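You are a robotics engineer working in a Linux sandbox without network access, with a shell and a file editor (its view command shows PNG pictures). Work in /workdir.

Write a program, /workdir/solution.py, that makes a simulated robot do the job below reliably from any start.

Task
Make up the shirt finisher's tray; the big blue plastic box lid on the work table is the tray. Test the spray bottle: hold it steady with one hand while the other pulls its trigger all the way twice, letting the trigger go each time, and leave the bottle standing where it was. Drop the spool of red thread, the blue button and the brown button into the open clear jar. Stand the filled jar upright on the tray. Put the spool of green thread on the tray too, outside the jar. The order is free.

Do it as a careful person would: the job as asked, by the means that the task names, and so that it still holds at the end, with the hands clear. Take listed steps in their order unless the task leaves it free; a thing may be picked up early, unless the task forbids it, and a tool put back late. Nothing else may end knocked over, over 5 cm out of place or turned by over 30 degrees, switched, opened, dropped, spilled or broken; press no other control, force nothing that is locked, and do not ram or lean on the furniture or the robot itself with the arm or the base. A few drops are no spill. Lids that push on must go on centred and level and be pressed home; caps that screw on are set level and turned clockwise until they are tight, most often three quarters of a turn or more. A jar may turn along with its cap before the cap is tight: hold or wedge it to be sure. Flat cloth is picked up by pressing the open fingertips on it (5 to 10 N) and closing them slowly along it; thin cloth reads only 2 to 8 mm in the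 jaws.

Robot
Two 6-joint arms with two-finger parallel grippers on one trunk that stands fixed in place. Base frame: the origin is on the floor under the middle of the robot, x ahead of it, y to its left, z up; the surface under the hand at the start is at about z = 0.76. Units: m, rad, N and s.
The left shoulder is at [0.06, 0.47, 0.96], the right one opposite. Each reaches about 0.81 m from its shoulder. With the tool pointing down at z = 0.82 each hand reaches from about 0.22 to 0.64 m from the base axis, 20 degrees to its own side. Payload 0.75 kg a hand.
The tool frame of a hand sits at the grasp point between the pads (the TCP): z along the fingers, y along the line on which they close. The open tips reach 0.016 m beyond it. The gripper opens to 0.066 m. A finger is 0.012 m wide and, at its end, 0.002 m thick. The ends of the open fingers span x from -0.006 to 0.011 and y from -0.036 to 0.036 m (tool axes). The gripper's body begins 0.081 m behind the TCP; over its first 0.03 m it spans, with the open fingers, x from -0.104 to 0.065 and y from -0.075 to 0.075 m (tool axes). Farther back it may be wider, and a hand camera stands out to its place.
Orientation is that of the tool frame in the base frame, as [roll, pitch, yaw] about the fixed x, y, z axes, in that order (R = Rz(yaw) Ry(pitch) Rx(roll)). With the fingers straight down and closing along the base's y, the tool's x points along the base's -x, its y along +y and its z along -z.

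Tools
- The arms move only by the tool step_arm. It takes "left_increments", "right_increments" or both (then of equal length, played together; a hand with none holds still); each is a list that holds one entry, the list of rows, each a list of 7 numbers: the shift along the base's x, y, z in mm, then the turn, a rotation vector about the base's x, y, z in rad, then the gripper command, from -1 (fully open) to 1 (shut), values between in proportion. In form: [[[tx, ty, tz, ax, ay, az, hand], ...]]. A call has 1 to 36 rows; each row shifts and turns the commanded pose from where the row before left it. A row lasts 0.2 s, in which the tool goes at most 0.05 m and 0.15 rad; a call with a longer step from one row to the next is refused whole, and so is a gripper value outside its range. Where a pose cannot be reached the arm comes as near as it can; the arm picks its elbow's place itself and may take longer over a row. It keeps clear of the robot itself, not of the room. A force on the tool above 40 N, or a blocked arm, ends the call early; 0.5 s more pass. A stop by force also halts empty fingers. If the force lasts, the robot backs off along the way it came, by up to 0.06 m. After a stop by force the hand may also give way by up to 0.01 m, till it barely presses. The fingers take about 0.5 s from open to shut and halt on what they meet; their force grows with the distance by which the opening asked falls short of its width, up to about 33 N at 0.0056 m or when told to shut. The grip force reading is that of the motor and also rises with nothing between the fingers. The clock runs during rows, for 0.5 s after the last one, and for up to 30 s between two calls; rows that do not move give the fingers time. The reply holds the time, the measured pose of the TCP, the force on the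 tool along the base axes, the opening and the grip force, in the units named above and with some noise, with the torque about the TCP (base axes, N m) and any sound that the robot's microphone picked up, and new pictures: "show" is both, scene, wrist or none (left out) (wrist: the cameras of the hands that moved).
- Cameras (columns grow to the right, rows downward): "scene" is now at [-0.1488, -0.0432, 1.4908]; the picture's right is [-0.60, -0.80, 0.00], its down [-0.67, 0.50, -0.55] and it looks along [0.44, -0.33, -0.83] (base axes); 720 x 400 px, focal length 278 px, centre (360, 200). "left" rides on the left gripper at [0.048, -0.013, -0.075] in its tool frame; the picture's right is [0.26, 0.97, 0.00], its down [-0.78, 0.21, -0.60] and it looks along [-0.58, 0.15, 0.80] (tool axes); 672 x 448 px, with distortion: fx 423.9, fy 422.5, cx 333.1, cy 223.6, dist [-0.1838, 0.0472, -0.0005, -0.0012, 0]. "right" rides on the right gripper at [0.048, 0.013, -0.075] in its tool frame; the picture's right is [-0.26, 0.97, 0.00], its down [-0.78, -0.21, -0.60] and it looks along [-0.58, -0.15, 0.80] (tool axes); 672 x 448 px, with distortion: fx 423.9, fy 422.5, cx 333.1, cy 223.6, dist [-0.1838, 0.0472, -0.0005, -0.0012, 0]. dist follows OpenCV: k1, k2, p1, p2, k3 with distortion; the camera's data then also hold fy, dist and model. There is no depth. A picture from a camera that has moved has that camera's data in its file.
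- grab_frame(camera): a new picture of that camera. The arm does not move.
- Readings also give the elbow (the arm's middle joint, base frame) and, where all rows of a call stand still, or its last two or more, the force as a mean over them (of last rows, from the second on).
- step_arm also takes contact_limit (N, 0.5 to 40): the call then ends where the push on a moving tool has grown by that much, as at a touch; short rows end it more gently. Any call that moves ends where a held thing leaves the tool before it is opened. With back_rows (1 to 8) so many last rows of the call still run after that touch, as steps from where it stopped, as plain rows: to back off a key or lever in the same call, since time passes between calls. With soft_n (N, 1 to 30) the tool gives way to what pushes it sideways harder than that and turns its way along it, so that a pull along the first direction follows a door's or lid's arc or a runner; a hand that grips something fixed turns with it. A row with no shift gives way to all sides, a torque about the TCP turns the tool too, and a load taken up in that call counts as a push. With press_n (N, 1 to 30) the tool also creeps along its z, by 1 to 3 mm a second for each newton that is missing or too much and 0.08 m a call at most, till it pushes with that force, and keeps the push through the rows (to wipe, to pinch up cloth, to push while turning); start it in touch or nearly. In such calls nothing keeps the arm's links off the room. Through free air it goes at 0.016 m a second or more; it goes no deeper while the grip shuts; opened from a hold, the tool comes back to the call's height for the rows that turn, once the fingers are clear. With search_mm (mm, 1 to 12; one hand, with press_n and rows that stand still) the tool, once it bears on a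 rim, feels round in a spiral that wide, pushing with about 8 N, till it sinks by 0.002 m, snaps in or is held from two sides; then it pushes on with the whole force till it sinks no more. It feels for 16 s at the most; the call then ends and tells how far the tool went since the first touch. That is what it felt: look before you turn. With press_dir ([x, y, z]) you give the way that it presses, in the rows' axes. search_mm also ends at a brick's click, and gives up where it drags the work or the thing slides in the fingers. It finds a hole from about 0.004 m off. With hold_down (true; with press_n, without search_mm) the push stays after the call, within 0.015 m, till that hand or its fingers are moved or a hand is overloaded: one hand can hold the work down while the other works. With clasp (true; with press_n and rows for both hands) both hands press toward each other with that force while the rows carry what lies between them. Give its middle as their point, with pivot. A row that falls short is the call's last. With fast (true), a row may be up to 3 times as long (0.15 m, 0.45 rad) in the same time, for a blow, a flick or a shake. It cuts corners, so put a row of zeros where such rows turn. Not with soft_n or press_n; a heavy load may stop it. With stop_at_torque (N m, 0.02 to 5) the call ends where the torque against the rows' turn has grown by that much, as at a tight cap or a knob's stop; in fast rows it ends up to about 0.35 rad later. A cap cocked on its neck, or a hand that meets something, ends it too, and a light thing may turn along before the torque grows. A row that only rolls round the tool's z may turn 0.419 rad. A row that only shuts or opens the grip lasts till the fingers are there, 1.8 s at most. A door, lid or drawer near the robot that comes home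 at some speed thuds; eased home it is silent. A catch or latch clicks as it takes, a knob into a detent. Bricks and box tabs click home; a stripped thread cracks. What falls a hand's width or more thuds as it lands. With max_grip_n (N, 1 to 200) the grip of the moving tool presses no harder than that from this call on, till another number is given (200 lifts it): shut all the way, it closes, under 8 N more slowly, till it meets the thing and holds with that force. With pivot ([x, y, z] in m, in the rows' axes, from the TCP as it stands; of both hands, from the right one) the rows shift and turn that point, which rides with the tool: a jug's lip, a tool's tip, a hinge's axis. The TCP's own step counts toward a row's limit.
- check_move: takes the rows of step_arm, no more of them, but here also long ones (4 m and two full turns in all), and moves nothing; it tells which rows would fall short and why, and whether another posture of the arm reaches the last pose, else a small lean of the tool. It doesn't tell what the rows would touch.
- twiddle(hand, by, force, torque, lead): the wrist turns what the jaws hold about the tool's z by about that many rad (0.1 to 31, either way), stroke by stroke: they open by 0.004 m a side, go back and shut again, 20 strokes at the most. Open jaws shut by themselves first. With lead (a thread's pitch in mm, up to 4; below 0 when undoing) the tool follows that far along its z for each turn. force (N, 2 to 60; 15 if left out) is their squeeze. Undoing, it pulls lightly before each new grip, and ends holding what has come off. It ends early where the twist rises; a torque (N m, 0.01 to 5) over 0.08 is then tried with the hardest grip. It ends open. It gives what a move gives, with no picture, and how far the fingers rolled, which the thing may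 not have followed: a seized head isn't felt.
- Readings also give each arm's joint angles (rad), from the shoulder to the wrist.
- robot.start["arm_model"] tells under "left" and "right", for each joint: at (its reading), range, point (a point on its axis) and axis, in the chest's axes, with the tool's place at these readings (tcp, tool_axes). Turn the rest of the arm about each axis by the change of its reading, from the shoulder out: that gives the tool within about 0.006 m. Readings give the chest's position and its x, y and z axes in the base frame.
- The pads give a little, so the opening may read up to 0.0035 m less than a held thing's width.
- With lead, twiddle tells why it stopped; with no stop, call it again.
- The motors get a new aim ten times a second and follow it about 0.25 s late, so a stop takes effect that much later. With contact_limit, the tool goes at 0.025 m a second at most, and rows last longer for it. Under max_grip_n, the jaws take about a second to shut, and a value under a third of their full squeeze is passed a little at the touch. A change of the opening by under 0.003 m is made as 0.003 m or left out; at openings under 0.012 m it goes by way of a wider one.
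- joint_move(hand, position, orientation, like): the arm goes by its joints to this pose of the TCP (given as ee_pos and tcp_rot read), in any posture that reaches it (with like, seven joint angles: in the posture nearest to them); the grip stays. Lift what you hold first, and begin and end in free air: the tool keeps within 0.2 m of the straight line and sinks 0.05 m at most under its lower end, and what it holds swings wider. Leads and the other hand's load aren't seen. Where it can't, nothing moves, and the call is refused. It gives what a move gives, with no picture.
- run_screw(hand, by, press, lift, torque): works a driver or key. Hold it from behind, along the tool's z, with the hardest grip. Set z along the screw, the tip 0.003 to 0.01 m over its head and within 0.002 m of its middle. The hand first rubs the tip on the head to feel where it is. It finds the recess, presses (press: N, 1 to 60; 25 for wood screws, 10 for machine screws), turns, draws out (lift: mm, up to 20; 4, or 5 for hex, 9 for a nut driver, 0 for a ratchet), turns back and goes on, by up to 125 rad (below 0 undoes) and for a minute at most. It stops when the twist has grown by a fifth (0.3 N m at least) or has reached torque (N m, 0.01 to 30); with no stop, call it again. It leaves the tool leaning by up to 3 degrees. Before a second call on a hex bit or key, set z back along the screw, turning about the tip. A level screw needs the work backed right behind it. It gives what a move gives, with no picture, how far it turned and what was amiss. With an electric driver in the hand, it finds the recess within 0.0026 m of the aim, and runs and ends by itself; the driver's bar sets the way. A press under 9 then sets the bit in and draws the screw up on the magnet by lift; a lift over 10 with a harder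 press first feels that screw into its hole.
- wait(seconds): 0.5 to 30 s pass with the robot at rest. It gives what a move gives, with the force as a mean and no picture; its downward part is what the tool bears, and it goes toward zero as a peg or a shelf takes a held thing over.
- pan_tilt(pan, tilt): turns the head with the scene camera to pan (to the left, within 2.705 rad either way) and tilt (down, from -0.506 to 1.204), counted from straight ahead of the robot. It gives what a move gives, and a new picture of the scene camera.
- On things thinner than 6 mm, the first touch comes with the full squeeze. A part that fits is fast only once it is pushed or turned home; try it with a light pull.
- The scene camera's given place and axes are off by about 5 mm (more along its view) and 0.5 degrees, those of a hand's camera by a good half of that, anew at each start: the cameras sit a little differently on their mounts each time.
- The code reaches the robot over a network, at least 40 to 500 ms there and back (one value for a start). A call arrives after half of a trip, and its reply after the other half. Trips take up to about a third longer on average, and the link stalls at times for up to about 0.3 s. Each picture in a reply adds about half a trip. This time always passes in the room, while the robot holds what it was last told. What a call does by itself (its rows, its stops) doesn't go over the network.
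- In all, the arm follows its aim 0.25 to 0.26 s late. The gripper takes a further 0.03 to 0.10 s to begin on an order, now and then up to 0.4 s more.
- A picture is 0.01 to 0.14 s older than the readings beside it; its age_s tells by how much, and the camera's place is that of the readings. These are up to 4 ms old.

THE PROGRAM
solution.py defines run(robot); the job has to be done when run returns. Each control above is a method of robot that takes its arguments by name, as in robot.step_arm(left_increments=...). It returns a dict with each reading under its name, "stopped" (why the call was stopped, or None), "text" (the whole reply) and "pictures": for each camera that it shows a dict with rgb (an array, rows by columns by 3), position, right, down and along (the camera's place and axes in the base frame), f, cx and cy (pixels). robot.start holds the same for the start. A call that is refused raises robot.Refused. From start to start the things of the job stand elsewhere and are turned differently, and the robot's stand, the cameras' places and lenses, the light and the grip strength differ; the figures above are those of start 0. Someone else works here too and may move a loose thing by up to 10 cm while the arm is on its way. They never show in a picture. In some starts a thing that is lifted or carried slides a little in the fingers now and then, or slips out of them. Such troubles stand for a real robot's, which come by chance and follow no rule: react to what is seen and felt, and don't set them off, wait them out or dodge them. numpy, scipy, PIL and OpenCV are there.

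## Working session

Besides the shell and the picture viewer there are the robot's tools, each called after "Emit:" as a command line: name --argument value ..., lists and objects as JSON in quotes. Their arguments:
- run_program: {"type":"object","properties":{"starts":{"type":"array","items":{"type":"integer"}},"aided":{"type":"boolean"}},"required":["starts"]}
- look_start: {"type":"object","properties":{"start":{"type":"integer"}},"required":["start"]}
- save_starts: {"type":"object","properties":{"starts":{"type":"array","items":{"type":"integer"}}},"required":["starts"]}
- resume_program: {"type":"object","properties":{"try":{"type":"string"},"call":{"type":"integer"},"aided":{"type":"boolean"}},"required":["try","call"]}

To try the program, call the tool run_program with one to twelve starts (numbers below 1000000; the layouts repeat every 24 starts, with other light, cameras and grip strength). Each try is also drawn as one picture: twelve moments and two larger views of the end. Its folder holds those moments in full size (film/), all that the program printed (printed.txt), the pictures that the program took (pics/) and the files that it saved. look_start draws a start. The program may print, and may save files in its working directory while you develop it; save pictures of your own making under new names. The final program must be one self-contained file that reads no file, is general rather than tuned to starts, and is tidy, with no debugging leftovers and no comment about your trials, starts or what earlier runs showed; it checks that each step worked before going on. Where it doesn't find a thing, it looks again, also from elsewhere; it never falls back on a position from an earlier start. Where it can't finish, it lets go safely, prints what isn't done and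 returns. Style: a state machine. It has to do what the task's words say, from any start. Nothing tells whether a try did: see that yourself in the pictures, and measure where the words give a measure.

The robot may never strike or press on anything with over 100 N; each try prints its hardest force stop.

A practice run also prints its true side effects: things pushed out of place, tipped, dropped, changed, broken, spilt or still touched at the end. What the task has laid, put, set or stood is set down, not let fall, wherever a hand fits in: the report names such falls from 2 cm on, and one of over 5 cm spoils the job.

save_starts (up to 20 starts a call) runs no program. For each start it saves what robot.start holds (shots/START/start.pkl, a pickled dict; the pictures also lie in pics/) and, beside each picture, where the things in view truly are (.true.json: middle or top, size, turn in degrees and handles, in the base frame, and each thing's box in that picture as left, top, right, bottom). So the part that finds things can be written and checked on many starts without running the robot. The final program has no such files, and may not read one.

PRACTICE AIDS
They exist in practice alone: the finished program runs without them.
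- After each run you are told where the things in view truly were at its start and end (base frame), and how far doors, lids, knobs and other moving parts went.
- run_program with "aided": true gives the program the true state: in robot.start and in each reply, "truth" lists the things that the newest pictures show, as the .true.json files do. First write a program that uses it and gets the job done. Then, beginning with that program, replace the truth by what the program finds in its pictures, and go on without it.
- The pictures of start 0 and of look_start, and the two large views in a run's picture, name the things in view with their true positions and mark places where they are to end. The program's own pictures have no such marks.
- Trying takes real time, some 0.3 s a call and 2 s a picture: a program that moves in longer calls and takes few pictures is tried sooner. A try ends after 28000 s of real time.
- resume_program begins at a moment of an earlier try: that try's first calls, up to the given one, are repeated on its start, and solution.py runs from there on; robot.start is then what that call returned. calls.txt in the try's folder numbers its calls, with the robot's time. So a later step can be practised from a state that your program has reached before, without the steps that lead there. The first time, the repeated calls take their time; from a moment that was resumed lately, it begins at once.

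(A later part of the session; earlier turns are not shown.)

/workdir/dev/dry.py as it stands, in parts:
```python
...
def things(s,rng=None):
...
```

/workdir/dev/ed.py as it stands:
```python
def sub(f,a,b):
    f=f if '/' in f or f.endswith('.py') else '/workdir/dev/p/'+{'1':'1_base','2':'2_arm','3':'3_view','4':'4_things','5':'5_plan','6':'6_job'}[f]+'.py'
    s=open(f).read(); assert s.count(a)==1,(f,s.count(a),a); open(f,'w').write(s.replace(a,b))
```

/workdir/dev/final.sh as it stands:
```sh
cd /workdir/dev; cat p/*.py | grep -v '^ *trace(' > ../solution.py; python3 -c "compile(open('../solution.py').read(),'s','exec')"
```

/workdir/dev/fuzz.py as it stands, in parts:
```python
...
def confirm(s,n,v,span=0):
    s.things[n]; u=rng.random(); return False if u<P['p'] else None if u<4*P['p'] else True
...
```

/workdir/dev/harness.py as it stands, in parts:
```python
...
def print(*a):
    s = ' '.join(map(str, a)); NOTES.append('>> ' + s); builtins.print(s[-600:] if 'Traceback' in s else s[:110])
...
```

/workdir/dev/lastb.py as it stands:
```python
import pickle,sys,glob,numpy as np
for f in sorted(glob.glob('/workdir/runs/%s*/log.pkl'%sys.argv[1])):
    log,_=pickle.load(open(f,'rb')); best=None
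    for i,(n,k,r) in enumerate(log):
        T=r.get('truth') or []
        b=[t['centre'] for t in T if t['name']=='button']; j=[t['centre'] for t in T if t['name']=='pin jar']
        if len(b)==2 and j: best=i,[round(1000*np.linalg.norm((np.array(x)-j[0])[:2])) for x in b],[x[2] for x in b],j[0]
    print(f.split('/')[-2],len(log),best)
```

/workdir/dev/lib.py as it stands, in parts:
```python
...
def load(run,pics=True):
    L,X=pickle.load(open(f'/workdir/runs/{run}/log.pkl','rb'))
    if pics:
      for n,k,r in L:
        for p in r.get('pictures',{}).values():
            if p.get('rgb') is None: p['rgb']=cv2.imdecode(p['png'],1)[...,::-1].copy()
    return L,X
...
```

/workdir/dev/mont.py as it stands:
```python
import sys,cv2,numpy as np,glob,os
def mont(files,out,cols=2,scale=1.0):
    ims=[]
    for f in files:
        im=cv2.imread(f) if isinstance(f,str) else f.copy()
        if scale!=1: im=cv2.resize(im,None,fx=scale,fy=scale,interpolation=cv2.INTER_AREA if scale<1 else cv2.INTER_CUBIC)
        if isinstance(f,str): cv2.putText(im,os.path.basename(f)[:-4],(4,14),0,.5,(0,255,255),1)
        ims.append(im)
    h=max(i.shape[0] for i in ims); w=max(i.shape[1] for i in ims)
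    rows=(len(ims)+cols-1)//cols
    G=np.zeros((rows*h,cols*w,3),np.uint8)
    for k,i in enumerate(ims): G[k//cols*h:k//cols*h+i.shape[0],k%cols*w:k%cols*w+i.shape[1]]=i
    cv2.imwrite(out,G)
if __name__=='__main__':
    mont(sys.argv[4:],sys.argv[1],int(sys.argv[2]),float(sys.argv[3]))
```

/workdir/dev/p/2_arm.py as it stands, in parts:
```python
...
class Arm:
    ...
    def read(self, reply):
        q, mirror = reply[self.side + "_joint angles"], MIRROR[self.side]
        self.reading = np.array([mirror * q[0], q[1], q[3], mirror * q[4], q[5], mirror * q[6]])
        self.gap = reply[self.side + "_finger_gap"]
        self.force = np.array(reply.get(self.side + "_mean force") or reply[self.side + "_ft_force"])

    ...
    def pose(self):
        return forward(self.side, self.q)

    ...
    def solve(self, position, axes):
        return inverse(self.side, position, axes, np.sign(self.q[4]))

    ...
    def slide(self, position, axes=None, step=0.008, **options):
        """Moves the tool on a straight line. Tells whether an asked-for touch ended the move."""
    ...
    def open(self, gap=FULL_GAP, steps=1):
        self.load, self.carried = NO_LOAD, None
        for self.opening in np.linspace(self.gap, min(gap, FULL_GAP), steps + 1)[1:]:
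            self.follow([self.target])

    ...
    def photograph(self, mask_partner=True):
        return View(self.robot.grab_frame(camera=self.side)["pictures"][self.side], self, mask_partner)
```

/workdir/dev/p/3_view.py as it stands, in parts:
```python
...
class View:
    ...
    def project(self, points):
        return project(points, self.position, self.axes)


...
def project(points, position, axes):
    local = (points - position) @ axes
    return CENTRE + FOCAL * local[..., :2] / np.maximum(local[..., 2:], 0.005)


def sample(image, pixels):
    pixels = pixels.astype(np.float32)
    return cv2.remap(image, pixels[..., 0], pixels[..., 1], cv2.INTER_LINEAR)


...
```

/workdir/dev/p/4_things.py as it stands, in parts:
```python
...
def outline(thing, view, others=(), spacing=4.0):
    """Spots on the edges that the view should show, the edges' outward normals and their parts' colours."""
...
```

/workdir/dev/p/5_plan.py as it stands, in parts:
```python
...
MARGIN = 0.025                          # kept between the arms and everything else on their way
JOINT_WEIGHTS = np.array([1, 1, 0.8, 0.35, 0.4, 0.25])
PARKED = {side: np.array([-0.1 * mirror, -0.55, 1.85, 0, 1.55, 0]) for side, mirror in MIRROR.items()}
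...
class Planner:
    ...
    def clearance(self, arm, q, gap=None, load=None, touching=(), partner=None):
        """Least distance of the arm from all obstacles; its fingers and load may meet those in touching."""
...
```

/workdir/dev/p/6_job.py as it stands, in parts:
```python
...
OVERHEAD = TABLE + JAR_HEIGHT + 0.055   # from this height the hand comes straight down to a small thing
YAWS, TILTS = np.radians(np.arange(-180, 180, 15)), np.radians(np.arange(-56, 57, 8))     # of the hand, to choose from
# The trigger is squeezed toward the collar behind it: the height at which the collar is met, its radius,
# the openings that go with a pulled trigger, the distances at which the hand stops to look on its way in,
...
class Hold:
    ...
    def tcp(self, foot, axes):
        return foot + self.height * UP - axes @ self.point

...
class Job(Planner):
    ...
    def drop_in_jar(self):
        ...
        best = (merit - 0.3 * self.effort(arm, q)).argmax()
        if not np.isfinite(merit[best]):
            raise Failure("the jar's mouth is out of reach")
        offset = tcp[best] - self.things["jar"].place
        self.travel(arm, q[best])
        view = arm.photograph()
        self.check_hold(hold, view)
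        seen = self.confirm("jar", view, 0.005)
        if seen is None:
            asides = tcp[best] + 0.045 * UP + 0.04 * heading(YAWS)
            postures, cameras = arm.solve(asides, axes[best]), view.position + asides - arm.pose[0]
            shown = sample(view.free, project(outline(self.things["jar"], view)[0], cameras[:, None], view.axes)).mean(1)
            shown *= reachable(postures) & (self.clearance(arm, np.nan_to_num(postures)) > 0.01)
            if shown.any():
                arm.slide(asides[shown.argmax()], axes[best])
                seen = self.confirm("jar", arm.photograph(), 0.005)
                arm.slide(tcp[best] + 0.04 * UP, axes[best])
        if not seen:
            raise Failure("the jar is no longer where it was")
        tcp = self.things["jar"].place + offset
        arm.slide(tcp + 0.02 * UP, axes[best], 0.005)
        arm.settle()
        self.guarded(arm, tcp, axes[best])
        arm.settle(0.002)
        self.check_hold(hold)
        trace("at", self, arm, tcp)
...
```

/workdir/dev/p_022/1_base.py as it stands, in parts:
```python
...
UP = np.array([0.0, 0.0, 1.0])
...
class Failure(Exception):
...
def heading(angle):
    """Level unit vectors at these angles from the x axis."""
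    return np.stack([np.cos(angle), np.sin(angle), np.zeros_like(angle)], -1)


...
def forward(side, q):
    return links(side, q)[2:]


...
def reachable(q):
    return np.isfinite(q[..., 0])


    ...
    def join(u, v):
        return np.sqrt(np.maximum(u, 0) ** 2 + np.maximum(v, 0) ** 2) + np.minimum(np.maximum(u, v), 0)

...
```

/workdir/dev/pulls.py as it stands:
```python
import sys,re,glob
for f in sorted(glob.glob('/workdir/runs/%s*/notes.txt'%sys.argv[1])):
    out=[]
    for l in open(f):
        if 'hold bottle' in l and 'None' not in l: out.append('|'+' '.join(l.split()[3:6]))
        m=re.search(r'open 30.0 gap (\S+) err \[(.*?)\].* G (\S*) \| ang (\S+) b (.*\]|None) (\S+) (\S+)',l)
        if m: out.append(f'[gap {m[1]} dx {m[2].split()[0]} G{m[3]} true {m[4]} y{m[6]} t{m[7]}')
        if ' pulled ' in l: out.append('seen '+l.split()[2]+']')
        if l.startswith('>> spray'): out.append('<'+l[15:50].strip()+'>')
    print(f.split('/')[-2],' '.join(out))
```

```bash
cd /workdir/dev; python3 - <<'E'
from ed import sub
sub('6','''        if seen is None:
            asides = tcp[best] + 0.045 * UP + 0.04 * heading(YAWS)
            postures, cameras = arm.solve(asides, axes[best]), view.position + asides - arm.pose[0]
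            shown = sample(view.free, project(outline(self.things["jar"], view)[0], cameras[:, None], view.axes)).mean(1)
            shown *= reachable(postures) & (self.clearance(arm, np.nan_to_num(postures)) > 0.01)
            if shown.any():
                arm.slide(asides[shown.argmax()], axes[best])
                seen = self.confirm("jar", arm.photograph(), 0.005)
                arm.slide(tcp[best] + 0.04 * UP, axes[best])
''','''        if seen is None:
            seen = self.confirm("jar", self.look_from_aside(self.things["jar"], view), 0.005)
''')
s=open('p/5_plan.py').read()
s+='''
    def look_from_aside(self, thing, view):
        """A picture from a little beside the given one, where the hand hides less of the thing. The hand comes back."""
        arm = view.arm
        position, axes = forward(arm.side, arm.target)
        asides = position + 0.005 * UP + 0.04 * heading(YAWS)
        postures, cameras = arm.solve(asides, axes), view.position + asides - arm.pose[0]
        shown = sample(view.free, project(outline(thing, view)[0], cameras[:, None], view.axes)).mean(1)
        shown *= reachable(postures) & (self.clearance(arm, np.nan_to_num(postures)) > 0.01)
        if shown.any():
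            arm.slide(asides[shown.argmax()])
            view = arm.photograph()
            arm.slide(position)
        return view
'''
open('p/5_plan.py','w').write(s)
line='''YAWS, TILTS = np.radians(np.arange(-180, 180, 15)), np.radians(np.arange(-56, 57, 8))     # of the hand, to choose from
'''
sub('6',line,'')
sub('5','''JOINT_WEIGHTS = np''',line+'''JOINT_WEIGHTS = np''')
E
sh dry2.sh -; grep -c "job is done" /tmp/dry.txt; export OMP_NUM_THREADS=1; (timeout 300 python3 fuzz.py 300 330 > /tmp/fa.txt 2>&1 & timeout 300 python3 fuzz.py 330 360 > /tmp/fb.txt 2>&1; wait); cat /tmp/fa.txt /tmp/fb.txt > /tmp/fz.txt; grep -c . /tmp/fz.txt; grep CRASH /tmp/fz.txt; grep -c "job is done" /tmp/fz.txt; sh final.sh; python3 unused.py; sh build.sh
```

```text
24
62
304 CRASH 6_job.py", line 90, in run | 6_job.py", line 638, in recover | TypeError: 'NoneType' object is not subscriptable
323 CRASH 6_job.py", line 90, in run | 6_job.py", line 638, in recover | TypeError: 'NoneType' object is not subscriptable
50
attr angle 513
1804 lines; over 120: 0 max 120
```

```bash
cd /workdir/dev; sed -n 638p p/6_job.py; grep -n "J.spots" dry.py | cut -c1-120; tail -3 ../solution.py
```

```text
                hold.arm.touch_down()
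45:    if arm.carried: p=p-(J.hold.in_hand().place[2]-J.spots[0,2])*UP
    except Exception: print(traceback.format_exc())
    finally:
        print('cpu', round(time.process_time() - t)); robot.save()
```

Emit:
run_program --starts '[80,82,83,87,89,92,93]' --aided true

```text
start 80: the program ran to its end; ended at 730 s after 331 calls; force stops 0; side effects: none; picture: runs/023_start80/film.png
truly, at the start (base frame, m): spray bottle middle [0.41, -0.06, 0.86], turned -180.0 degrees; spray trigger middle [0.375, -0.079, 0.967], turned to -0.0 degrees (shut 0.0, open 20.0); thread spool middle [0.276, -0.098, 0.781], turned -141.0 degrees; pin jar middle [0.37, -0.192, 0.826], turned 52.0 degrees; button middle [0.249, -0.059, 0.762], turned -172.0 degrees; box lid middle [0.607, -0.152, 0.772], turned 92.0 degrees; thread spool middle [0.27, -0.013, 0.781], turned -166.0 degrees; spray head middle [0.398, -0.064, 0.892], turned 180.0 degrees; cloth offcut middle [0.249, 0.147, 0.761], its own corners [[0.234, 0.176, 0.76], [0.227, 0.093, 0.76], [0.269, 0.107, 0.761], [0.264, 0.207, 0.761]], 100% lying open; folded white shirt middle [0.417, 0.29, 0.795], its own corners (two of the hem, then the upper outer ends) [[0.584, 0.317, 0.792], [0.581, 0.262, 0.793], [0.52, 0.307, 0.791], [0.516, 0.264, 0.796]], the middle of its top edge [0.606, 0.287, 0.789], 26% lying open; stiff black shirt middle [0.445, 0.278, 0.766], turned -89.0 degrees; tag string middle [0.541, 0.247, 0.802]; stiff black shirt middle [0.458, 0.31, 0.779], turned -87.0 degrees
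truly, at the end (base frame, m): spray bottle middle [0.417, -0.055, 0.86], turned -174.0 degrees; spray trigger middle [0.384, -0.078, 0.967], turned to -0.0 degrees (shut 0.0, open 20.0); thread spool middle [0.546, -0.172, 0.807], turned -121.0 degrees; pin jar middle [0.544, -0.178, 0.845], turned 57.0 degrees; button middle [0.523, -0.18, 0.785], turned 133.0 degrees; button middle [0.558, -0.193, 0.785], turned 121.0 degrees; box lid middle [0.607, -0.152, 0.772], turned 92.0 degrees; thread spool middle [0.538, -0.294, 0.801], turned 132.0 degrees; iron middle [0.3, 0.505, 0.867], turned -166.0 degrees; folded white shirt middle [0.417, 0.29, 0.795], its own corners (two of the hem, then the upper outer ends) [[0.584, 0.317, 0.792], [0.581, 0.262, 0.793], [0.52, 0.307, 0.791], [0.516, 0.264, 0.796]], the middle of its top edge [0.606, 0.287, 0.789], 26% lying open; stiff black shirt middle [0.458, 0.31, 0.779], turned -87.0 degrees; hang tag middle [0.516, 0.304, 0.803], its own corners [[0.55, 0.269, 0.8], [0.528, 0.351, 0.8], [0.483, 0.339, 0.803], [0.505, 0.257, 0.803]], 100% lying open
truly, parts that move: spray trigger turns from 0 (shut) to 20 (open) degrees: -0 at the start, -0 to 20 on the way, -0 at the end; iron heat dial turns from 0 (shut) to 270 (open) degrees: 0 at the start, 0 to 0 on the way, 0 at the end
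The job is done.
cpu 51

start 82: the program ran to its end; ended at 842 s after 384 calls; force stops 0; side effects: none; picture: runs/023_start82/film.png
truly, at the start (base frame, m): spray bottle middle [0.41, -0.11, 0.86], turned -180.0 degrees; spray trigger middle [0.375, -0.129, 0.967], turned to -0.0 degrees (shut 0.0, open 20.0); thread spool middle [0.334, -0.026, 0.781], turned -34.0 degrees; pin jar middle [0.33, -0.241, 0.826], turned -128.0 degrees; button middle [0.315, -0.351, 0.762], turned 80.0 degrees; button middle [0.287, -0.327, 0.762], turned 1.0 degrees; box lid middle [0.6, -0.19, 0.772], turned -90.0 degrees; thread spool middle [0.392, -0.041, 0.781], turned -15.0 degrees; iron middle [0.3, 0.455, 0.867], turned -166.0 degrees; iron heat dial middle [0.307, 0.457, 0.853], turned to 0.0 degrees (shut 0.0, open 270.0); spray head middle [0.398, -0.114, 0.892], turned 180.0 degrees; folded white shirt middle [0.417, 0.24, 0.795], its own corners (two of the hem, then the upper outer ends) [[0.584, 0.267, 0.792], [0.581, 0.212, 0.793], [0.52, 0.257, 0.791], [0.516, 0.214, 0.796]], the middle of its top edge [0.606, 0.237, 0.789], 26% lying open; stiff black shirt middle [0.458, 0.26, 0.779], turned -87.0 degrees; hang tag middle [0.516, 0.254, 0.803], its own corners [[0.55, 0.219, 0.8], [0.528, 0.301, 0.8], [0.483, 0.289, 0.803], [0.505, 0.207, 0.803]], 100% lying open
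truly, at the end (base frame, m): spray bottle middle [0.413, -0.109, 0.86], turned -180.0 degrees; spray trigger middle [0.378, -0.128, 0.967], turned to -0.0 degrees (shut 0.0, open 20.0); thread spool middle [0.542, -0.109, 0.809], turned 137.0 degrees; pin jar middle [0.538, -0.101, 0.845], turned 142.0 degrees; button middle [0.545, -0.082, 0.785], turned 13.0 degrees; button middle [0.538, -0.115, 0.785], turned -60.0 degrees; box lid middle [0.6, -0.19, 0.772], turned -90.0 degrees; thread spool middle [0.522, -0.271, 0.801], turned -16.0 degrees; iron heat dial middle [0.307, 0.457, 0.853], turned to 0.0 degrees (shut 0.0, open 270.0); iron middle [0.3, 0.455, 0.867], turned -166.0 degrees; spray head middle [0.401, -0.114, 0.892], turned -179.0 degrees; folded white shirt middle [0.417, 0.24, 0.795], its own corners (two of the hem, then the upper outer ends) [[0.584, 0.267, 0.792], [0.581, 0.212, 0.793], [0.52, 0.257, 0.791], [0.516, 0.214, 0.796]], the middle of its top edge [0.606, 0.237, 0.789], 26% lying open
truly, parts that move: spray trigger turns from 0 (shut) to 20 (open) degrees: -0 at the start, -0 to 20 on the way, -0 at the end; iron heat dial turns from 0 (shut) to 270 (open) degrees: 0 at the start, 0 to 0 on the way, 0 at the end
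blue button: the fingers did not get hold of it (opening 0.036 m)
brown button: the fingers did not get hold of it (opening 0.025 m)
The job is done.
cpu 53

start 83: the program ran to its end; ended at 748 s after 310 calls; force stops 0; side effects: none; picture: runs/023_start83/film.png
truly, at the start (base frame, m): spray bottle middle [0.46, -0.11, 0.86], turned 180.0 degrees; spray trigger middle [0.425, -0.129, 0.967], turned to -0.0 degrees (shut 0.0, open 20.0); thread spool middle [0.295, -0.134, 0.781], turned 141.0 degrees; pin jar middle [0.437, -0.268, 0.826], turned 97.0 degrees; button middle [0.33, -0.262, 0.762], turned 62.0 degrees; button middle [0.366, -0.305, 0.762], turned -129.0 degrees; box lid middle [0.65, -0.213, 0.772], turned -90.0 degrees; thread spool middle [0.376, -0.053, 0.781], turned -124.0 degrees; spray head middle [0.448, -0.114, 0.892], turned 180.0 degrees; cloth offcut middle [0.299, 0.097, 0.761], its own corners [[0.284, 0.126, 0.76], [0.277, 0.043, 0.76], [0.319, 0.057, 0.761], [0.314, 0.157, 0.761]], 100% lying open; folded white shirt middle [0.467, 0.239, 0.795], its own corners (two of the hem, then the upper outer ends) [[0.635, 0.267, 0.792], [0.631, 0.212, 0.793], [0.57, 0.257, 0.791], [0.566, 0.214, 0.796]], the middle of its top edge [0.657, 0.237, 0.789], 26% lying open; stiff black shirt middle [0.495, 0.228, 0.766], turned -89.0 degrees; stiff black shirt middle [0.508, 0.26, 0.779], turned -87.0 degrees; tag string middle [0.591, 0.196, 0.802]
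truly, at the end (base frame, m): spray bottle middle [0.46, -0.109, 0.86], turned -178.0 degrees; spray trigger middle [0.425, -0.13, 0.967], turned to -0.0 degrees (shut 0.0, open 20.0); thread spool middle [0.58, -0.137, 0.799], turned 68.0 degrees; pin jar middle [0.581, -0.139, 0.845], turned -2.0 degrees; button middle [0.564, -0.129, 0.785], turned 45.0 degrees; box lid middle [0.65, -0.213, 0.772], turned -90.0 degrees; thread spool middle [0.571, -0.298, 0.801], turned -154.0 degrees; iron heat dial middle [0.357, 0.457, 0.853], turned to 0.0 degrees (shut 0.0, open 270.0); iron middle [0.35, 0.455, 0.867], turned -166.0 degrees; spray head middle [0.449, -0.114, 0.892], turned -178.0 degrees
truly, parts that move: spray trigger turns from 0 (shut) to 20 (open) degrees: -0 at the start, -0 to 20 on the way, -0 at the end; iron heat dial turns from 0 (shut) to 270 (open) degrees: 0 at the start, 0 to 0 on the way, 0 at the end
The job is done.
cpu 73

start 87: the program ran to its end; ended at 784 s after 346 calls; force stops 0; side effects: none; picture: runs/023_start87/film.png
truly, at the start (base frame, m): spray bottle middle [0.41, -0.06, 0.86], turned -180.0 degrees; spray trigger middle [0.375, -0.079, 0.967], turned to -0.0 degrees (shut 0.0, open 20.0); thread spool middle [0.311, -0.234, 0.781], turned 50.0 degrees; pin jar middle [0.4, -0.19, 0.826], turned -90.0 degrees; button middle [0.29, -0.117, 0.762], turned 142.0 degrees; button middle [0.244, -0.214, 0.762], turned 8.0 degrees; box lid middle [0.6, -0.14, 0.772], turned -90.0 degrees; thread spool middle [0.321, -0.005, 0.781], turned 169.0 degrees; iron heat dial middle [0.307, 0.507, 0.853], turned to 0.0 degrees (shut 0.0, open 270.0); iron middle [0.3, 0.505, 0.867], turned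 -166.0 degrees; spray head middle [0.398, -0.064, 0.892], turned 180.0 degrees; folded white shirt middle [0.417, 0.29, 0.795], its own corners (two of the hem, then the upper outer ends) [[0.584, 0.317, 0.792], [0.581, 0.262, 0.793], [0.52, 0.307, 0.791], [0.516, 0.264, 0.796]], the middle of its top edge [0.606, 0.287, 0.789], 26% lying open; hang tag middle [0.516, 0.304, 0.803], its own corners [[0.55, 0.269, 0.8], [0.528, 0.351, 0.8], [0.483, 0.339, 0.803], [0.505, 0.257, 0.803]], 100% lying open; stiff black shirt middle [0.458, 0.31, 0.779], turned -87.0 degrees
truly, at the end (base frame, m): spray bottle middle [0.411, -0.061, 0.86], turned -170.0 degrees; spray trigger middle [0.379, -0.086, 0.967], turned to -0.0 degrees (shut 0.0, open 20.0); thread spool middle [0.55, -0.116, 0.807], turned 48.0 degrees; pin jar middle [0.538, -0.109, 0.845], turned -89.0 degrees; button middle [0.537, -0.104, 0.785], turned 135.0 degrees; button middle [0.52, -0.109, 0.788], turned 7.0 degrees; box lid middle [0.6, -0.14, 0.772], turned -90.0 degrees; thread spool middle [0.522, -0.224, 0.801], turned -161.0 degrees; iron heat dial middle [0.307, 0.507, 0.853], turned to 0.0 degrees (shut 0.0, open 270.0); iron middle [0.3, 0.505, 0.867], turned -166.0 degrees; folded white shirt middle [0.417, 0.29, 0.795], its own corners (two of the hem, then the upper outer ends) [[0.584, 0.317, 0.792], [0.581, 0.262, 0.793], [0.52, 0.307, 0.791], [0.516, 0.264, 0.796]], the middle of its top edge [0.606, 0.287, 0.789], 26% lying open; stiff black shirt middle [0.458, 0.31, 0.779], turned -87.0 degrees; hang tag middle [0.516, 0.304, 0.803], its own corners [[0.55, 0.269, 0.8], [0.528, 0.351, 0.8], [0.483, 0.339, 0.803], [0.505, 0.257, 0.803]], 100% lying open; stiff black shirt middle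 [0.445, 0.278, 0.766], turned -89.0 degrees
truly, parts that move: spray trigger turns from 0 (shut) to 20 (open) degrees: -0 at the start, -0 to 20 on the way, -0 at the end; iron heat dial turns from 0 (shut) to 270 (open) degrees: 0 at the start, 0 to 0 on the way, 0 at the end
brown button: it is no longer where it was
The job is done.
cpu 52

start 89: the program ran to its end; ended at 751 s after 363 calls; force stops 0; side effects: none; picture: runs/023_start89/film.png
truly, at the start (base frame, m): spray bottle middle [0.41, -0.06, 0.86], turned -180.0 degrees; spray trigger middle [0.375, -0.079, 0.967], turned to -0.0 degrees (shut 0.0, open 20.0); thread spool middle [0.311, 0.032, 0.781], turned -28.0 degrees; pin jar middle [0.349, -0.309, 0.826], turned -147.0 degrees; button middle [0.274, -0.229, 0.762], turned 106.0 degrees; button middle [0.416, -0.257, 0.762], turned 36.0 degrees; box lid middle [0.6, -0.14, 0.772], turned -90.0 degrees; thread spool middle [0.251, -0.009, 0.781], turned 17.0 degrees; iron heat dial middle [0.307, 0.507, 0.853], turned to 0.0 degrees (shut 0.0, open 270.0); iron middle [0.3, 0.505, 0.867], turned -166.0 degrees; spray head middle [0.398, -0.064, 0.892], turned 180.0 degrees; folded white shirt middle [0.417, 0.29, 0.795], its own corners (two of the hem, then the upper outer ends) [[0.584, 0.317, 0.792], [0.581, 0.262, 0.793], [0.52, 0.307, 0.791], [0.516, 0.264, 0.796]], the middle of its top edge [0.606, 0.287, 0.789], 26% lying open; hang tag middle [0.516, 0.304, 0.803], its own corners [[0.55, 0.269, 0.8], [0.528, 0.351, 0.8], [0.483, 0.339, 0.803], [0.505, 0.257, 0.803]], 100% lying open; stiff black shirt middle [0.458, 0.31, 0.779], turned -87.0 degrees; tag string middle [0.541, 0.247, 0.802]
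truly, at the end (base frame, m): spray bottle middle [0.413, -0.06, 0.86], turned -176.0 degrees; spray trigger middle [0.379, -0.081, 0.967], turned to -0.0 degrees (shut 0.0, open 20.0); thread spool middle [0.543, -0.057, 0.81], turned 141.0 degrees; pin jar middle [0.54, -0.055, 0.845], turned 72.0 degrees; button middle [0.546, -0.035, 0.787], turned -92.0 degrees; box lid middle [0.6, -0.14, 0.772], turned -90.0 degrees; thread spool middle [0.525, -0.224, 0.801], turned 61.0 degrees; iron heat dial middle [0.307, 0.507, 0.853], turned to 0.0 degrees (shut 0.0, open 270.0); iron middle [0.3, 0.505, 0.867], turned -166.0 degrees; folded white shirt middle [0.417, 0.29, 0.795], its own corners (two of the hem, then the upper outer ends) [[0.584, 0.317, 0.792], [0.581, 0.262, 0.793], [0.52, 0.307, 0.791], [0.516, 0.264, 0.796]], the middle of its top edge [0.606, 0.287, 0.789], 26% lying open; stiff black shirt middle [0.458, 0.31, 0.779], turned -87.0 degrees; hang tag middle [0.516, 0.304, 0.803], its own corners [[0.55, 0.269, 0.8], [0.528, 0.351, 0.8], [0.483, 0.339, 0.803], [0.505, 0.257, 0.803]], 100% lying open; stiff black shirt middle [0.445, 0.278, 0.766], turned -89.0 degrees
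truly, parts that move: spray trigger turns from 0 (shut) to 20 (open) degrees: -0 at the start, -0 to 20 on the way, -0 at the end; iron heat dial turns from 0 (shut) to 270 (open) degrees: 0 at the start, 0 to 0 on the way, 0 at the end
blue button: it is no longer where it was
red spool: the right hand touched something on its way
The job is done.
cpu 52

start 92: the program ran to its end; ended at 719 s after 306 calls; force stops 0; side effects: none; picture: runs/023_start92/film.png
truly, at the start (base frame, m): spray bottle middle [0.41, -0.06, 0.86], turned 180.0 degrees; spray trigger middle [0.375, -0.079, 0.967], turned to -0.0 degrees (shut 0.0, open 20.0); thread spool middle [0.305, -0.082, 0.781], turned -179.0 degrees; pin jar middle [0.394, -0.261, 0.826], turned 140.0 degrees; button middle [0.254, -0.057, 0.762], turned -40.0 degrees; box lid middle [0.6, -0.14, 0.772], turned -90.0 degrees; thread spool middle [0.28, 0.032, 0.781], turned -166.0 degrees; spray head middle [0.398, -0.064, 0.892], turned 180.0 degrees; cloth offcut middle [0.249, 0.147, 0.761], its own corners [[0.234, 0.176, 0.76], [0.227, 0.093, 0.76], [0.269, 0.107, 0.761], [0.264, 0.207, 0.761]], 100% lying open; folded white shirt middle [0.417, 0.289, 0.795], its own corners (two of the hem, then the upper outer ends) [[0.585, 0.317, 0.792], [0.581, 0.262, 0.793], [0.52, 0.307, 0.791], [0.516, 0.264, 0.796]], the middle of its top edge [0.607, 0.287, 0.789], 26% lying open; stiff black shirt middle [0.445, 0.278, 0.766], turned -89.0 degrees; tag string middle [0.541, 0.247, 0.802]; stiff black shirt middle [0.458, 0.31, 0.779], turned -87.0 degrees
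truly, at the end (base frame, m): spray bottle middle [0.416, -0.057, 0.86], turned 180.0 degrees; spray trigger middle [0.381, -0.076, 0.967], turned to -0.0 degrees (shut 0.0, open 20.0); thread spool middle [0.549, -0.177, 0.807], turned 13.0 degrees; pin jar middle [0.538, -0.169, 0.845], turned 20.0 degrees; button middle [0.535, -0.165, 0.785], turned 170.0 degrees; button middle [0.52, -0.159, 0.788], turned -108.0 degrees; box lid middle [0.6, -0.14, 0.772], turned -90.0 degrees; thread spool middle [0.573, -0.278, 0.801], turned 134.0 degrees; iron heat dial middle [0.307, 0.507, 0.853], turned to 0.0 degrees (shut 0.0, open 270.0); iron middle [0.3, 0.505, 0.867], turned -166.0 degrees; folded white shirt middle [0.417, 0.289, 0.795], its own corners (two of the hem, then the upper outer ends) [[0.585, 0.317, 0.792], [0.581, 0.262, 0.793], [0.52, 0.307, 0.791], [0.516, 0.264, 0.796]], the middle of its top edge [0.607, 0.287, 0.789], 26% lying open; stiff black shirt middle [0.458, 0.31, 0.779], turned -87.0 degrees; hang tag middle [0.516, 0.304, 0.803], its own corners [[0.55, 0.269, 0.8], [0.528, 0.351, 0.8], [0.483, 0.339, 0.803], [0.505, 0.257, 0.803]], 100% lying open
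truly, parts that move: spray trigger turns from 0 (shut) to 20 (open) degrees: -0 at the start, -0 to 20 on the way, -0 at the end; iron heat dial turns from 0 (shut) to 270 (open) degrees: 0 at the start, 0 to 0 on the way, 0 at the end
The job is done.
cpu 48

start 93: the program ran to its end; ended at 792 s after 347 calls; force stops 0; side effects: none; picture: runs/023_start93/film.png
truly, at the start (base frame, m): spray bottle middle [0.41, -0.06, 0.86], turned -180.0 degrees; spray trigger middle [0.375, -0.079, 0.967], turned to -0.0 degrees (shut 0.0, open 20.0); thread spool middle [0.282, -0.077, 0.781], turned -179.0 degrees; pin jar middle [0.388, -0.17, 0.826], turned -66.0 degrees; button middle [0.29, -0.255, 0.762], turned 159.0 degrees; button middle [0.318, -0.372, 0.762], turned 43.0 degrees; box lid middle [0.6, -0.14, 0.772], turned -90.0 degrees; thread spool middle [0.38, 0.025, 0.781], turned 66.0 degrees; iron heat dial middle [0.307, 0.507, 0.853], turned to 0.0 degrees (shut 0.0, open 270.0); iron middle [0.3, 0.505, 0.867], turned -166.0 degrees; spray head middle [0.398, -0.064, 0.892], turned 180.0 degrees; folded white shirt middle [0.417, 0.29, 0.795], its own corners (two of the hem, then the upper outer ends) [[0.584, 0.317, 0.792], [0.581, 0.262, 0.793], [0.52, 0.307, 0.791], [0.516, 0.264, 0.796]], the middle of its top edge [0.606, 0.287, 0.789], 26% lying open; hang tag middle [0.516, 0.304, 0.803], its own corners [[0.55, 0.269, 0.8], [0.528, 0.351, 0.8], [0.483, 0.339, 0.803], [0.505, 0.257, 0.803]], 100% lying open; stiff black shirt middle [0.458, 0.31, 0.779], turned -87.0 degrees; stiff black shirt middle [0.445, 0.278, 0.766], turned -89.0 degrees
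truly, at the end (base frame, m): spray bottle middle [0.414, -0.06, 0.86], turned -178.0 degrees; spray trigger middle [0.379, -0.08, 0.967], turned to -0.0 degrees (shut 0.0, open 20.0); thread spool middle [0.544, -0.114, 0.808], turned 20.0 degrees; pin jar middle [0.536, -0.107, 0.845], turned -66.0 degrees; box lid middle [0.6, -0.14, 0.772], turned -90.0 degrees; thread spool middle [0.528, -0.224, 0.801], turned 65.0 degrees; iron heat dial middle [0.307, 0.507, 0.853], turned to 0.0 degrees (shut 0.0, open 270.0); iron middle [0.3, 0.505, 0.867], turned -166.0 degrees; folded white shirt middle [0.417, 0.29, 0.795], its own corners (two of the hem, then the upper outer ends) [[0.584, 0.317, 0.792], [0.581, 0.262, 0.793], [0.52, 0.307, 0.791], [0.516, 0.264, 0.796]], the middle of its top edge [0.606, 0.287, 0.789], 26% lying open; stiff black shirt middle [0.458, 0.31, 0.779], turned -87.0 degrees; hang tag middle [0.516, 0.304, 0.803], its own corners [[0.55, 0.269, 0.8], [0.528, 0.351, 0.8], [0.483, 0.339, 0.803], [0.505, 0.257, 0.803]], 100% lying open; stiff black shirt middle [0.445, 0.278, 0.766], turned -89.0 degrees
truly, parts that move: spray trigger turns from 0 (shut) to 20 (open) degrees: -0 at the start, -0 to 20 on the way, -0 at the end; iron heat dial turns from 0 (shut) to 270 (open) degrees: 0 at the start, 0 to 0 on the way, 0 at the end
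The job is done.
cpu 75
```

```bash
cd /workdir/dev; python3 pulls.py 023; python3 lastb.py 023; grep -n -B12 -A1 "did not get hold" ../runs/023_start82/notes.txt | cut -c1-150; grep -n -B7 -A3 "touched something" ../runs/023_start89/notes.txt | cut -c1-210
```

```text
023_start80 |left -120 85 [gap 49.8 dx -2.1 G28.7 true 20.0 y-179.0 t1 seen 21.9] [gap 49.2 dx -2.2 G32.8 true 20.0 y-175.0 t1 seen 22.3]
023_start82 |left -105 85 [gap 50.2 dx -2.8 G28.2 true 20.0 y-180.0 t1 seen 22.3] [gap 50.0 dx -1.8 G27.3 true 20.0 y-180.0 t0 seen 22.2]
023_start83 |left -90 75 [gap 50.4 dx -1.7 G30.7 true 20.0 y-180.0 t1 seen 21.6] [gap 50.1 dx -1.4 G28.8 true 20.0 y-178.0 t0 seen 22.3]
023_start87 |left -120 85 [gap 49.8 dx -2.8 G32.6 true 20.0 y-178.0 t0 seen 21.8] [gap 48.2 dx -1.8 G30.8 true 20.0 y-170.0 t0 seen 22.3]
023_start89 |left -120 85 [gap 50.2 dx -1.5 G32.7 true 20.0 y-179.0 t1 seen 22.1] [gap 49.9 dx -1.2 G32.5 true 20.0 y-177.0 t0 seen 22.2]
023_start92 |left -120 85 [gap 50.1 dx -1.3 G32.4 true 20.0 y180.0 t1 seen 21.9] [gap 50.1 dx -2. G32.2 true 20.0 y-180.0 t1 seen 21.7]
023_start93 |left -120 85 [gap 50.8 dx 0.4 G28.9 true 20.0 y-180.0 t0 seen 22.0] [gap 50.5 dx -0.7 G27.6 true 20.0 y-178.0 t0 seen 21.7]
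023_start80 332 (209, [21, 21], [0.785, 0.785], [0.544, -0.178, 0.845])
023_start82 385 (384, [20, 14], [0.785, 0.785], [0.538, -0.101, 0.845])
023_start83 311 (227, [9, 20], [0.785, 0.785], [0.581, -0.139, 0.845])
023_start87 347 (346, [5, 18], [0.785, 0.788], [0.538, -0.109, 0.845])
023_start89 364 (363, [1, 21], [0.785, 0.787], [0.54, -0.055, 0.845])
023_start92 307 (306, [5, 21], [0.785, 0.788], [0.538, -0.169, 0.845])
023_start93 348 (347, [11, 20], [0.785, 0.789], [0.536, -0.107, 0.845])
9-50 confirm tray r sh0.81 e2.33 c0.60 [-0.2 -0.2]
10-50 confirm bottle r sh0.32 e1.65 c0.74 [-1.4 -0.6]
11-50 confirm jar r sh0.97 e1.50 c0.00 [ 0.  -1.4]
12-50 confirm red spool r sh1.00 e1.24 c0.53 [-0.8  3.5]
13-50 confirm green spool r sh0.43 e1.05 c0.52 [-0.9  1.6]
14-50 confirm blue button r sh1.00 e1.84 c0.27 [ 0.6 -0.8]
15-50 confirm brown button r sh1.00 e1.94 c0.57 [ 0.8 -0.8]
16-50 hold blue button right -45 -8 [0.3  0.07 2.25 0.16 0.89 0.98] 3.86
17-56 confirm blue button r sh1.00 e1.75 c0.60 [-0.5  0.6]
18-59 confirm blue button r sh1.00 e1.35 c0.39 [-0.2 -0.3]
19-64 at err [ 0.3  0.  -0.4] F [ 2.4  -0.36 11.42] gap 0.0403
20-65 shut err [-1.  -0.9 -0.5] F [-1.94 -2.91 14.96] gap 0.0358
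21:>> blue button: the fingers did not get hold of it (opening 0.036 m)
22-75 confirm tray r sh0.66 e2.36 c0.61 [-0.2  1.4]
--
37-109 seek blue button [ 310.2 -234.9  760. ] 0  e1.55 c0.25 s1.0
38-111 confirm bottle r sh0.94 e1.61 c0.62 [ 0.8 -1. ]
39-111 confirm jar r sh1.00 e1.47 c0.00 [1. 0.]
40-111 confirm red spool r sh1.00 e1.22 c0.61 [-1.9  6. ]
41-111 confirm brown button r sh1.00 e1.87 c0.79 [ 0.6 -1. ]
42-113 confirm tray r sh0.46 e2.16 c0.56 [ 0.2 -0.6]
43-113 confirm green spool r sh1.00 e1.60 c0.76 [-0.2 -0.6]
44-113 hold brown button right -60 -16 [0.27 0.04 2.34 0.36 0.87 1.07] 3.52
45-119 confirm brown button r sh1.00 e2.08 c0.69 [-0.7  0.4]
46-123 confirm brown button r sh1.00 e1.81 c0.68 [-0.1 -0.3]
47-127 at err [ 0.7 -0.1  0.4] F [ 2.46 -1.25 11.13] gap 0.0391
48-128 shut err [-0.6 -0.4 -0.2] F [-1.64 -3.53 15.22] gap 0.025
49:>> brown button: the fingers did not get hold of it (opening 0.025 m)
50-139 confirm tray r sh0.66 e2.28 c0.55 [-0.6 -0.4]
53-148 confirm green spool r sh1.00 e1.80 c0.79 [ 0.8 -1.6]
54-150 confirm tray r sh0.33 e2.11 c0.76 [-1.4 -0.4]
55-150 confirm bottle r sh0.81 e1.60 c0.57 [0.  0.8]
56-150 hold red spool right 45 8 [ 1.13  0.72  1.13 -0.05  1.16  0.36] 3.73
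57-158 confirm red spool r sh0.99 e1.00 c0.38 [ 1.3 -1.5]
58-161 confirm red spool r sh1.00 e1.27 c0.35 [-0.4 -0.3]
59-163 STOPPED stopped in row 5 (right hand): the force on the tool changed by as much as was asked; the commanded pose now lies on the row's line, as far along as the tool got
60:>> red spool: the right hand touched something on its way
61-173 confirm tray r sh0.59 e2.21 c0.57 [ 0.2 -0.2]
62-173 confirm bottle r sh1.00 e1.56 c0.50 [-0.2 -0.8]
63-173 confirm jar r sh0.70 e1.51 c0.00 [1.2 1.1]
```

```bash
cd /workdir/dev; cat > q2.py <<'E'
from lib import *
for f in sorted(glob.glob('/workdir/runs/02[023]*/log.pkl')+glob.glob('/workdir/runs/019*/log.pkl')):
    run=f.split('/')[-2]; L,X=load(run,False); out=[]
    for i,(n,k,r) in enumerate(L):
        if k.get('max_grip_n')==12:
            s='left' if 'left_increments' in k else 'right'; p=L[i-1][2]
            j=i-1
            while 'press_n' in L[j][1]: j-=1
            F=lambda r:(r.get(s+'_mean force') or r[s+'_ft_force'])[2]
            out.append(f"[F {F(L[j][2]):.0f}/{F(p):.0f}/{F(r):.0f} n{i-1-j} gap {1000*r[s+'_finger_gap']:.1f}>{1000*L[i+1][2][s+'_finger_gap']:.1f} G{r[s+'_grasp_force']} t{r['t']-p['t']:.1f}]")
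    print(run[:3],run[9:],' '.join(out))
E
python3 q2.py; python3 - <<'E'
import pickle
L,X=pickle.load(open('/workdir/runs/023_start82/log.pkl','rb'))
for i in (62,63,64,65): print(i,{k:(v if 'incr' not in k else [[round(x,3) for x in row] for row in v[0][:2]]) for k,v in L[i][1].items()}); print(L[i][2]['text'][:900].replace('\n',' | '))
E
```

```text
019 36 [F 7/12/14 n2 gap 20.9>20.7 G10.2 t7.2] [F 6/11/10 n2 gap 20.9>20.8 G9.8 t4.9]
019 37 [F 6/11/9 n2 gap 21.0>21.0 G9.8 t4.7] [F 7/11/8 n2 gap 21.0>20.8 G10.1 t4.1]
019 38 [F 5/10/8 n2 gap 20.9>20.9 G10.3 t3.8] [F 7/11/9 n2 gap 20.9>20.9 G9.8 t4.6]
019 43 [F 7/11/13 n2 gap 21.0>21.0 G9.7 t5.6] [F 7/13/9 n2 gap 21.0>20.7 G9.9 t4.3]
019 48 [F 7/12/8 n2 gap 20.7>20.7 G9.8 t4.1] [F 5/11/12 n2 gap 21.1>21.1 G10.1 t6.2]
019 53 [F 6/11/12 n2 gap 20.8>20.7 G10.1 t5.9] [F 7/11/10 n2 gap 20.7>20.7 G9.1 t4.5]
020 40 [F 8/13/14 n2 gap 20.8>20.8 G9.5 t7.1] [F 5/12/11 n2 gap 20.8>20.8 G9.3 t5.4]
020 42 [F 5/10/12 n2 gap 21.1>20.7 G9.9 t6.4] [F 6/11/12 n2 gap 20.7>20.7 G9.9 t5.9]
020 46 [F 6/11/11 n2 gap 20.9>20.9 G9.4 t4.9] [F 6/10/15 n2 gap 21.3>20.7 G9.6 t7.5]
020 57 [F 7/11/8 n2 gap 20.7>20.7 G9.8 t4.4] [F 6/11/11 n2 gap 20.9>20.9 G10.2 t5.6]
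020 60 [F 2/12/15 n2 gap 20.8>20.6 G10.0 t6.2] [F -0/11/15 n2 gap 20.8>20.8 G9.9 t6.0]
020 72 [F 7/11/14 n2 gap 20.8>20.8 G9.8 t4.2] [F 6/10/12 n2 gap 20.8>20.8 G9.6 t6.4]
020 77 [F 6/10/13 n2 gap 20.8>20.7 G9.8 t5.6] [F 6/10/8 n2 gap 20.8>20.8 G9.3 t4.4]
022 73 [F 2/12/14 n2 gap 20.9>20.7 G9.4 t6.0] [F 5/10/11 n2 gap 20.9>20.7 G9.5 t4.5]
022 74 [F 7/12/11 n2 gap 20.9>20.9 G10.1 t4.7] [F 8/12/15 n2 gap 20.9>20.9 G9.7 t6.2]
022 75 [F 4/10/10 n2 gap 21.0>20.8 G9.4 t4.6] [F 6/10/10 n2 gap 21.0>20.8 G9.5 t6.0]
022 76 [F 7/11/12 n2 gap 21.0>20.8 G10.0 t6.2] [F 6/11/11 n2 gap 20.8>20.7 G9.2 t5.9]
022 78 [F 6/11/9 n2 gap 20.8>20.8 G10.9 t4.0] [F 6/11/6 n2 gap 20.7>20.7 G10.4 t3.7]
022 79 [F 5/10/12 n2 gap 21.1>21.0 G10.1 t5.4] [F 2/11/16 n2 gap 20.8>20.8 G9.6 t7.2]
023 80 [F -7/10/12 n2 gap 20.6>20.6 G10.0 t4.9] [F 6/11/11 n2 gap 21.0>20.8 G10.4 t5.2]
023 82 [F 7/11/15 n2 gap 35.8>35.3 G9.9 t7.2] [F 6/12/11 n2 gap 20.9>20.9 G9.4 t4.9] [F 8/11/15 n2 gap 25.0>21.2 G8.2 t7.2] [F 6/12/16 n2 gap 24.5>20.9 G9.6 t7.1]
023 83 [F 7/11/15 n2 gap 21.5>20.8 G7.3 t7.6] [F 7/12/10 n2 gap 20.8>20.8 G9.8 t4.7]
023 87 [F 6/11/8 n2 gap 21.0>20.8 G10.1 t4.4] [F 7/12/5 n2 gap 20.8>20.8 G10.0 t3.8]
023 89 [F 5/11/8 n2 gap 20.9>20.8 G9.8 t3.9] [F 5/10/12 n2 gap 20.9>20.9 G9.9 t6.0]
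023 92 [F 5/10/9 n2 gap 21.0>20.7 G10.2 t4.3] [F 6/11/9 n2 gap 21.0>21.0 G9.4 t4.5]
023 93 [F 6/11/14 n2 gap 20.8>20.8 G10.1 t4.5] [F 6/11/10 n2 gap 20.8>20.8 G10.2 t4.3]
62 {'right_increments': [[-1.353, -0.456, -1.136, -0.002, 0.0, -0.002, -0.212], [0.0, 0.0, 0.0, 0.0, 0.0, 0.0, -0.212]]}
t: 207.6 | left_ee_pos: [0.3016, 0.4871, 1.135] | left_tcp_rot: [-3.084, 0.297, -3.042] | left_ft_force: [1.7, -0.9, -7.7] | left_moment: [0.08, -0.27, 0.01] | left_finger_gap: 0.0661 | left_grasp_force: 0.1 | left_joint angles: [-0.124, -0.548, 0.0, 1.854, 0.065, 1.541, -0.026] | left_elbow: [-0.0451, 0.457, 1.247] | right_ee_pos: [0.3191, -0.3543, 0.7836] | right_tcp_rot: [3.136, -0.155, 2.335] | right_ft_force: [3.8, 1.5, 6.6] | right_moment: [-0.08, 0.33, 0.13] | right_finger_gap: 0.04 | right_grasp_force: 0.1 | right_joint angles: [0.319, 0.26, 0.0, 2.32, 0.243, 0.639, 0.925] | right_elbow: [0.1881, -0.428, 1.235] | right joints allow a turn about the tool's z of: [2.094, -4.014] | chest position: [0.0001, -0.0, 0.9601] | chest axes: [[1.0, 0.0, 0.0], [0.0, 1.0, 0.0], [0.0, 0.0, 1.0]] | head pan, tilt: [-0.113, 1.03]
63 {'right_increments': [[0.0, 0.0, 0.0, 0.0, 0.0, 0.0, -0.212], [0.0, 0.0, 0.0, 0.0, 0.0, 0.0, -0.212]], 'press_n': 4, 'press_dir': [0, 0, -1]}
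t: 210.0 | left_ee_pos: [0.3016, 0.4871, 1.135] | left_tcp_rot: [-3.084, 0.297, -3.042] | left_ft_force: [1.8, -1.0, -7.6] | left_mean force: [1.66, -1.13, -7.53] | left_moment: [0.18, -0.33, -0.01] | left_finger_gap: 0.0661 | left_grasp_force: 0.0 | left_joint angles: [-0.124, -0.548, 0.0, 1.854, 0.065, 1.541, -0.026] | left_elbow: [-0.0451, 0.457, 1.247] | right_ee_pos: [0.3189, -0.3542, 0.777] | right_tcp_rot: [3.136, -0.154, 2.335] | right_ft_force: [1.5, -0.4, 16.1] | right_mean force: [3.35, 0.21, 10.07] | right_moment: [-0.3, 0.2, 0.05] | right_finger_gap: 0.0407 | right_grasp_force: 1.6 | right_joint angles: [0.319, 0.281, 0.0, 2.321, 0.248, 0.616, 0.918] | right_elbow: [0.193, -0.426, 1.2321] | right joints allow a turn about the tool's z of: [2.094, -3.84] | chest position: [-0.0001, 0.0001, 0.9601] | chest axes: [[1.0, 0.0, 0.0002], [0.0, 1.0, -0.0001], [-0.0002, 0.0001, 1.0]] | head pan, tilt: [-0.113, 1.03]
64 {'right_increments': [[0.0, 0.0, 0.0, 0.0, 0.0, 0.0, -0.212], [0.0, 0.0, 0.0, 0.0, 0.0, 0.0, -0.212]], 'press_n': 4, 'press_dir': [0, 0, -1]}
t: 212.3 | left_ee_pos: [0.3016, 0.4871, 1.135] | left_tcp_rot: [-3.084, 0.297, -3.042] | left_ft_force: [1.4, -1.1, -8.2] | left_mean force: [1.83, -1.32, -7.5] | left_moment: [0.11, -0.26, -0.02] | left_finger_gap: 0.0661 | left_grasp_force: 0.0 | left_joint angles: [-0.124, -0.548, 0.0, 1.854, 0.065, 1.541, -0.026] | left_elbow: [-0.0451, 0.457, 1.247] | right_ee_pos: [0.3188, -0.3543, 0.777] | right_tcp_rot: [3.136, -0.155, 2.335] | right_ft_force: [3.4, -0.8, 12.4] | right_mean force: [2.4, -0.36, 11.42] | right_moment: [-0.28, 0.26, -0.04] | right_finger_gap: 0.0403 | right_grasp_force: 0.8 | right_joint angles: [0.319, 0.281, 0.0, 2.321, 0.248, 0.618, 0.918] | right_elbow: [0.193, -0.426, 1.2321] | right joints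 allow a turn about the tool's z of: [2.094, -3.84] | chest position: [0.0, 0.0001, 0.9601] | chest axes: [[1.0, 0.0, 0.0001], [0.0, 1.0, -0.0001], [-0.0001, 0.0001, 1.0]] | head pan, tilt: [-0.113, 1.03]
65 {'right_increments': [[0.0, 0.0, 0.0, 0.0, 0.0, 0.0, 1.0], [0.0, 0.0, 0.0, 0.0, 0.0, 0.0, 1.0]], 'max_grip_n': 12}
t: 219.5 | left_ee_pos: [0.3016, 0.4871, 1.135] | left_tcp_rot: [-3.084, 0.299, -3.042] | left_ft_force: [2.0, -0.6, -7.4] | left_mean force: [1.82, -1.39, -7.39] | left_moment: [0.16, -0.3, 0.04] | left_finger_gap: 0.0661 | left_grasp_force: 0.0 | left_joint angles: [-0.124, -0.548, 0.0, 1.854, 0.066, 1.541, -0.026] | left_elbow: [-0.0451, 0.457, 1.247] | right_ee_pos: [0.3183, -0.3552, 0.7769] | right_tcp_rot: [3.14, -0.154, 2.335] | right_ft_force: [-3.3, -3.0, 14.9] | right_mean force: [-1.94, -2.91, 14.96] | right_moment: [-0.07, -0.27, -0.01] | right_finger_gap: 0.0358 | right_grasp_force: 9.9 | right_joint angles: [0.319, 0.279, 0.0, 2.325, 0.244, 0.618, 0.92] | right_elbow: [0.193, -0.426, 1.2321] | right joints allow a turn about the tool's z of: [2.094, -3.84] | chest position: [-0.0001, 0.0002, 0.9601] | chest axes: [[1.0, 0.0, 0.0003], [0.0, 1.0, -0.0002], [-0.0003, 0.0002, 1.0]] | head pan, tilt: [-0.113, 1.03]
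```

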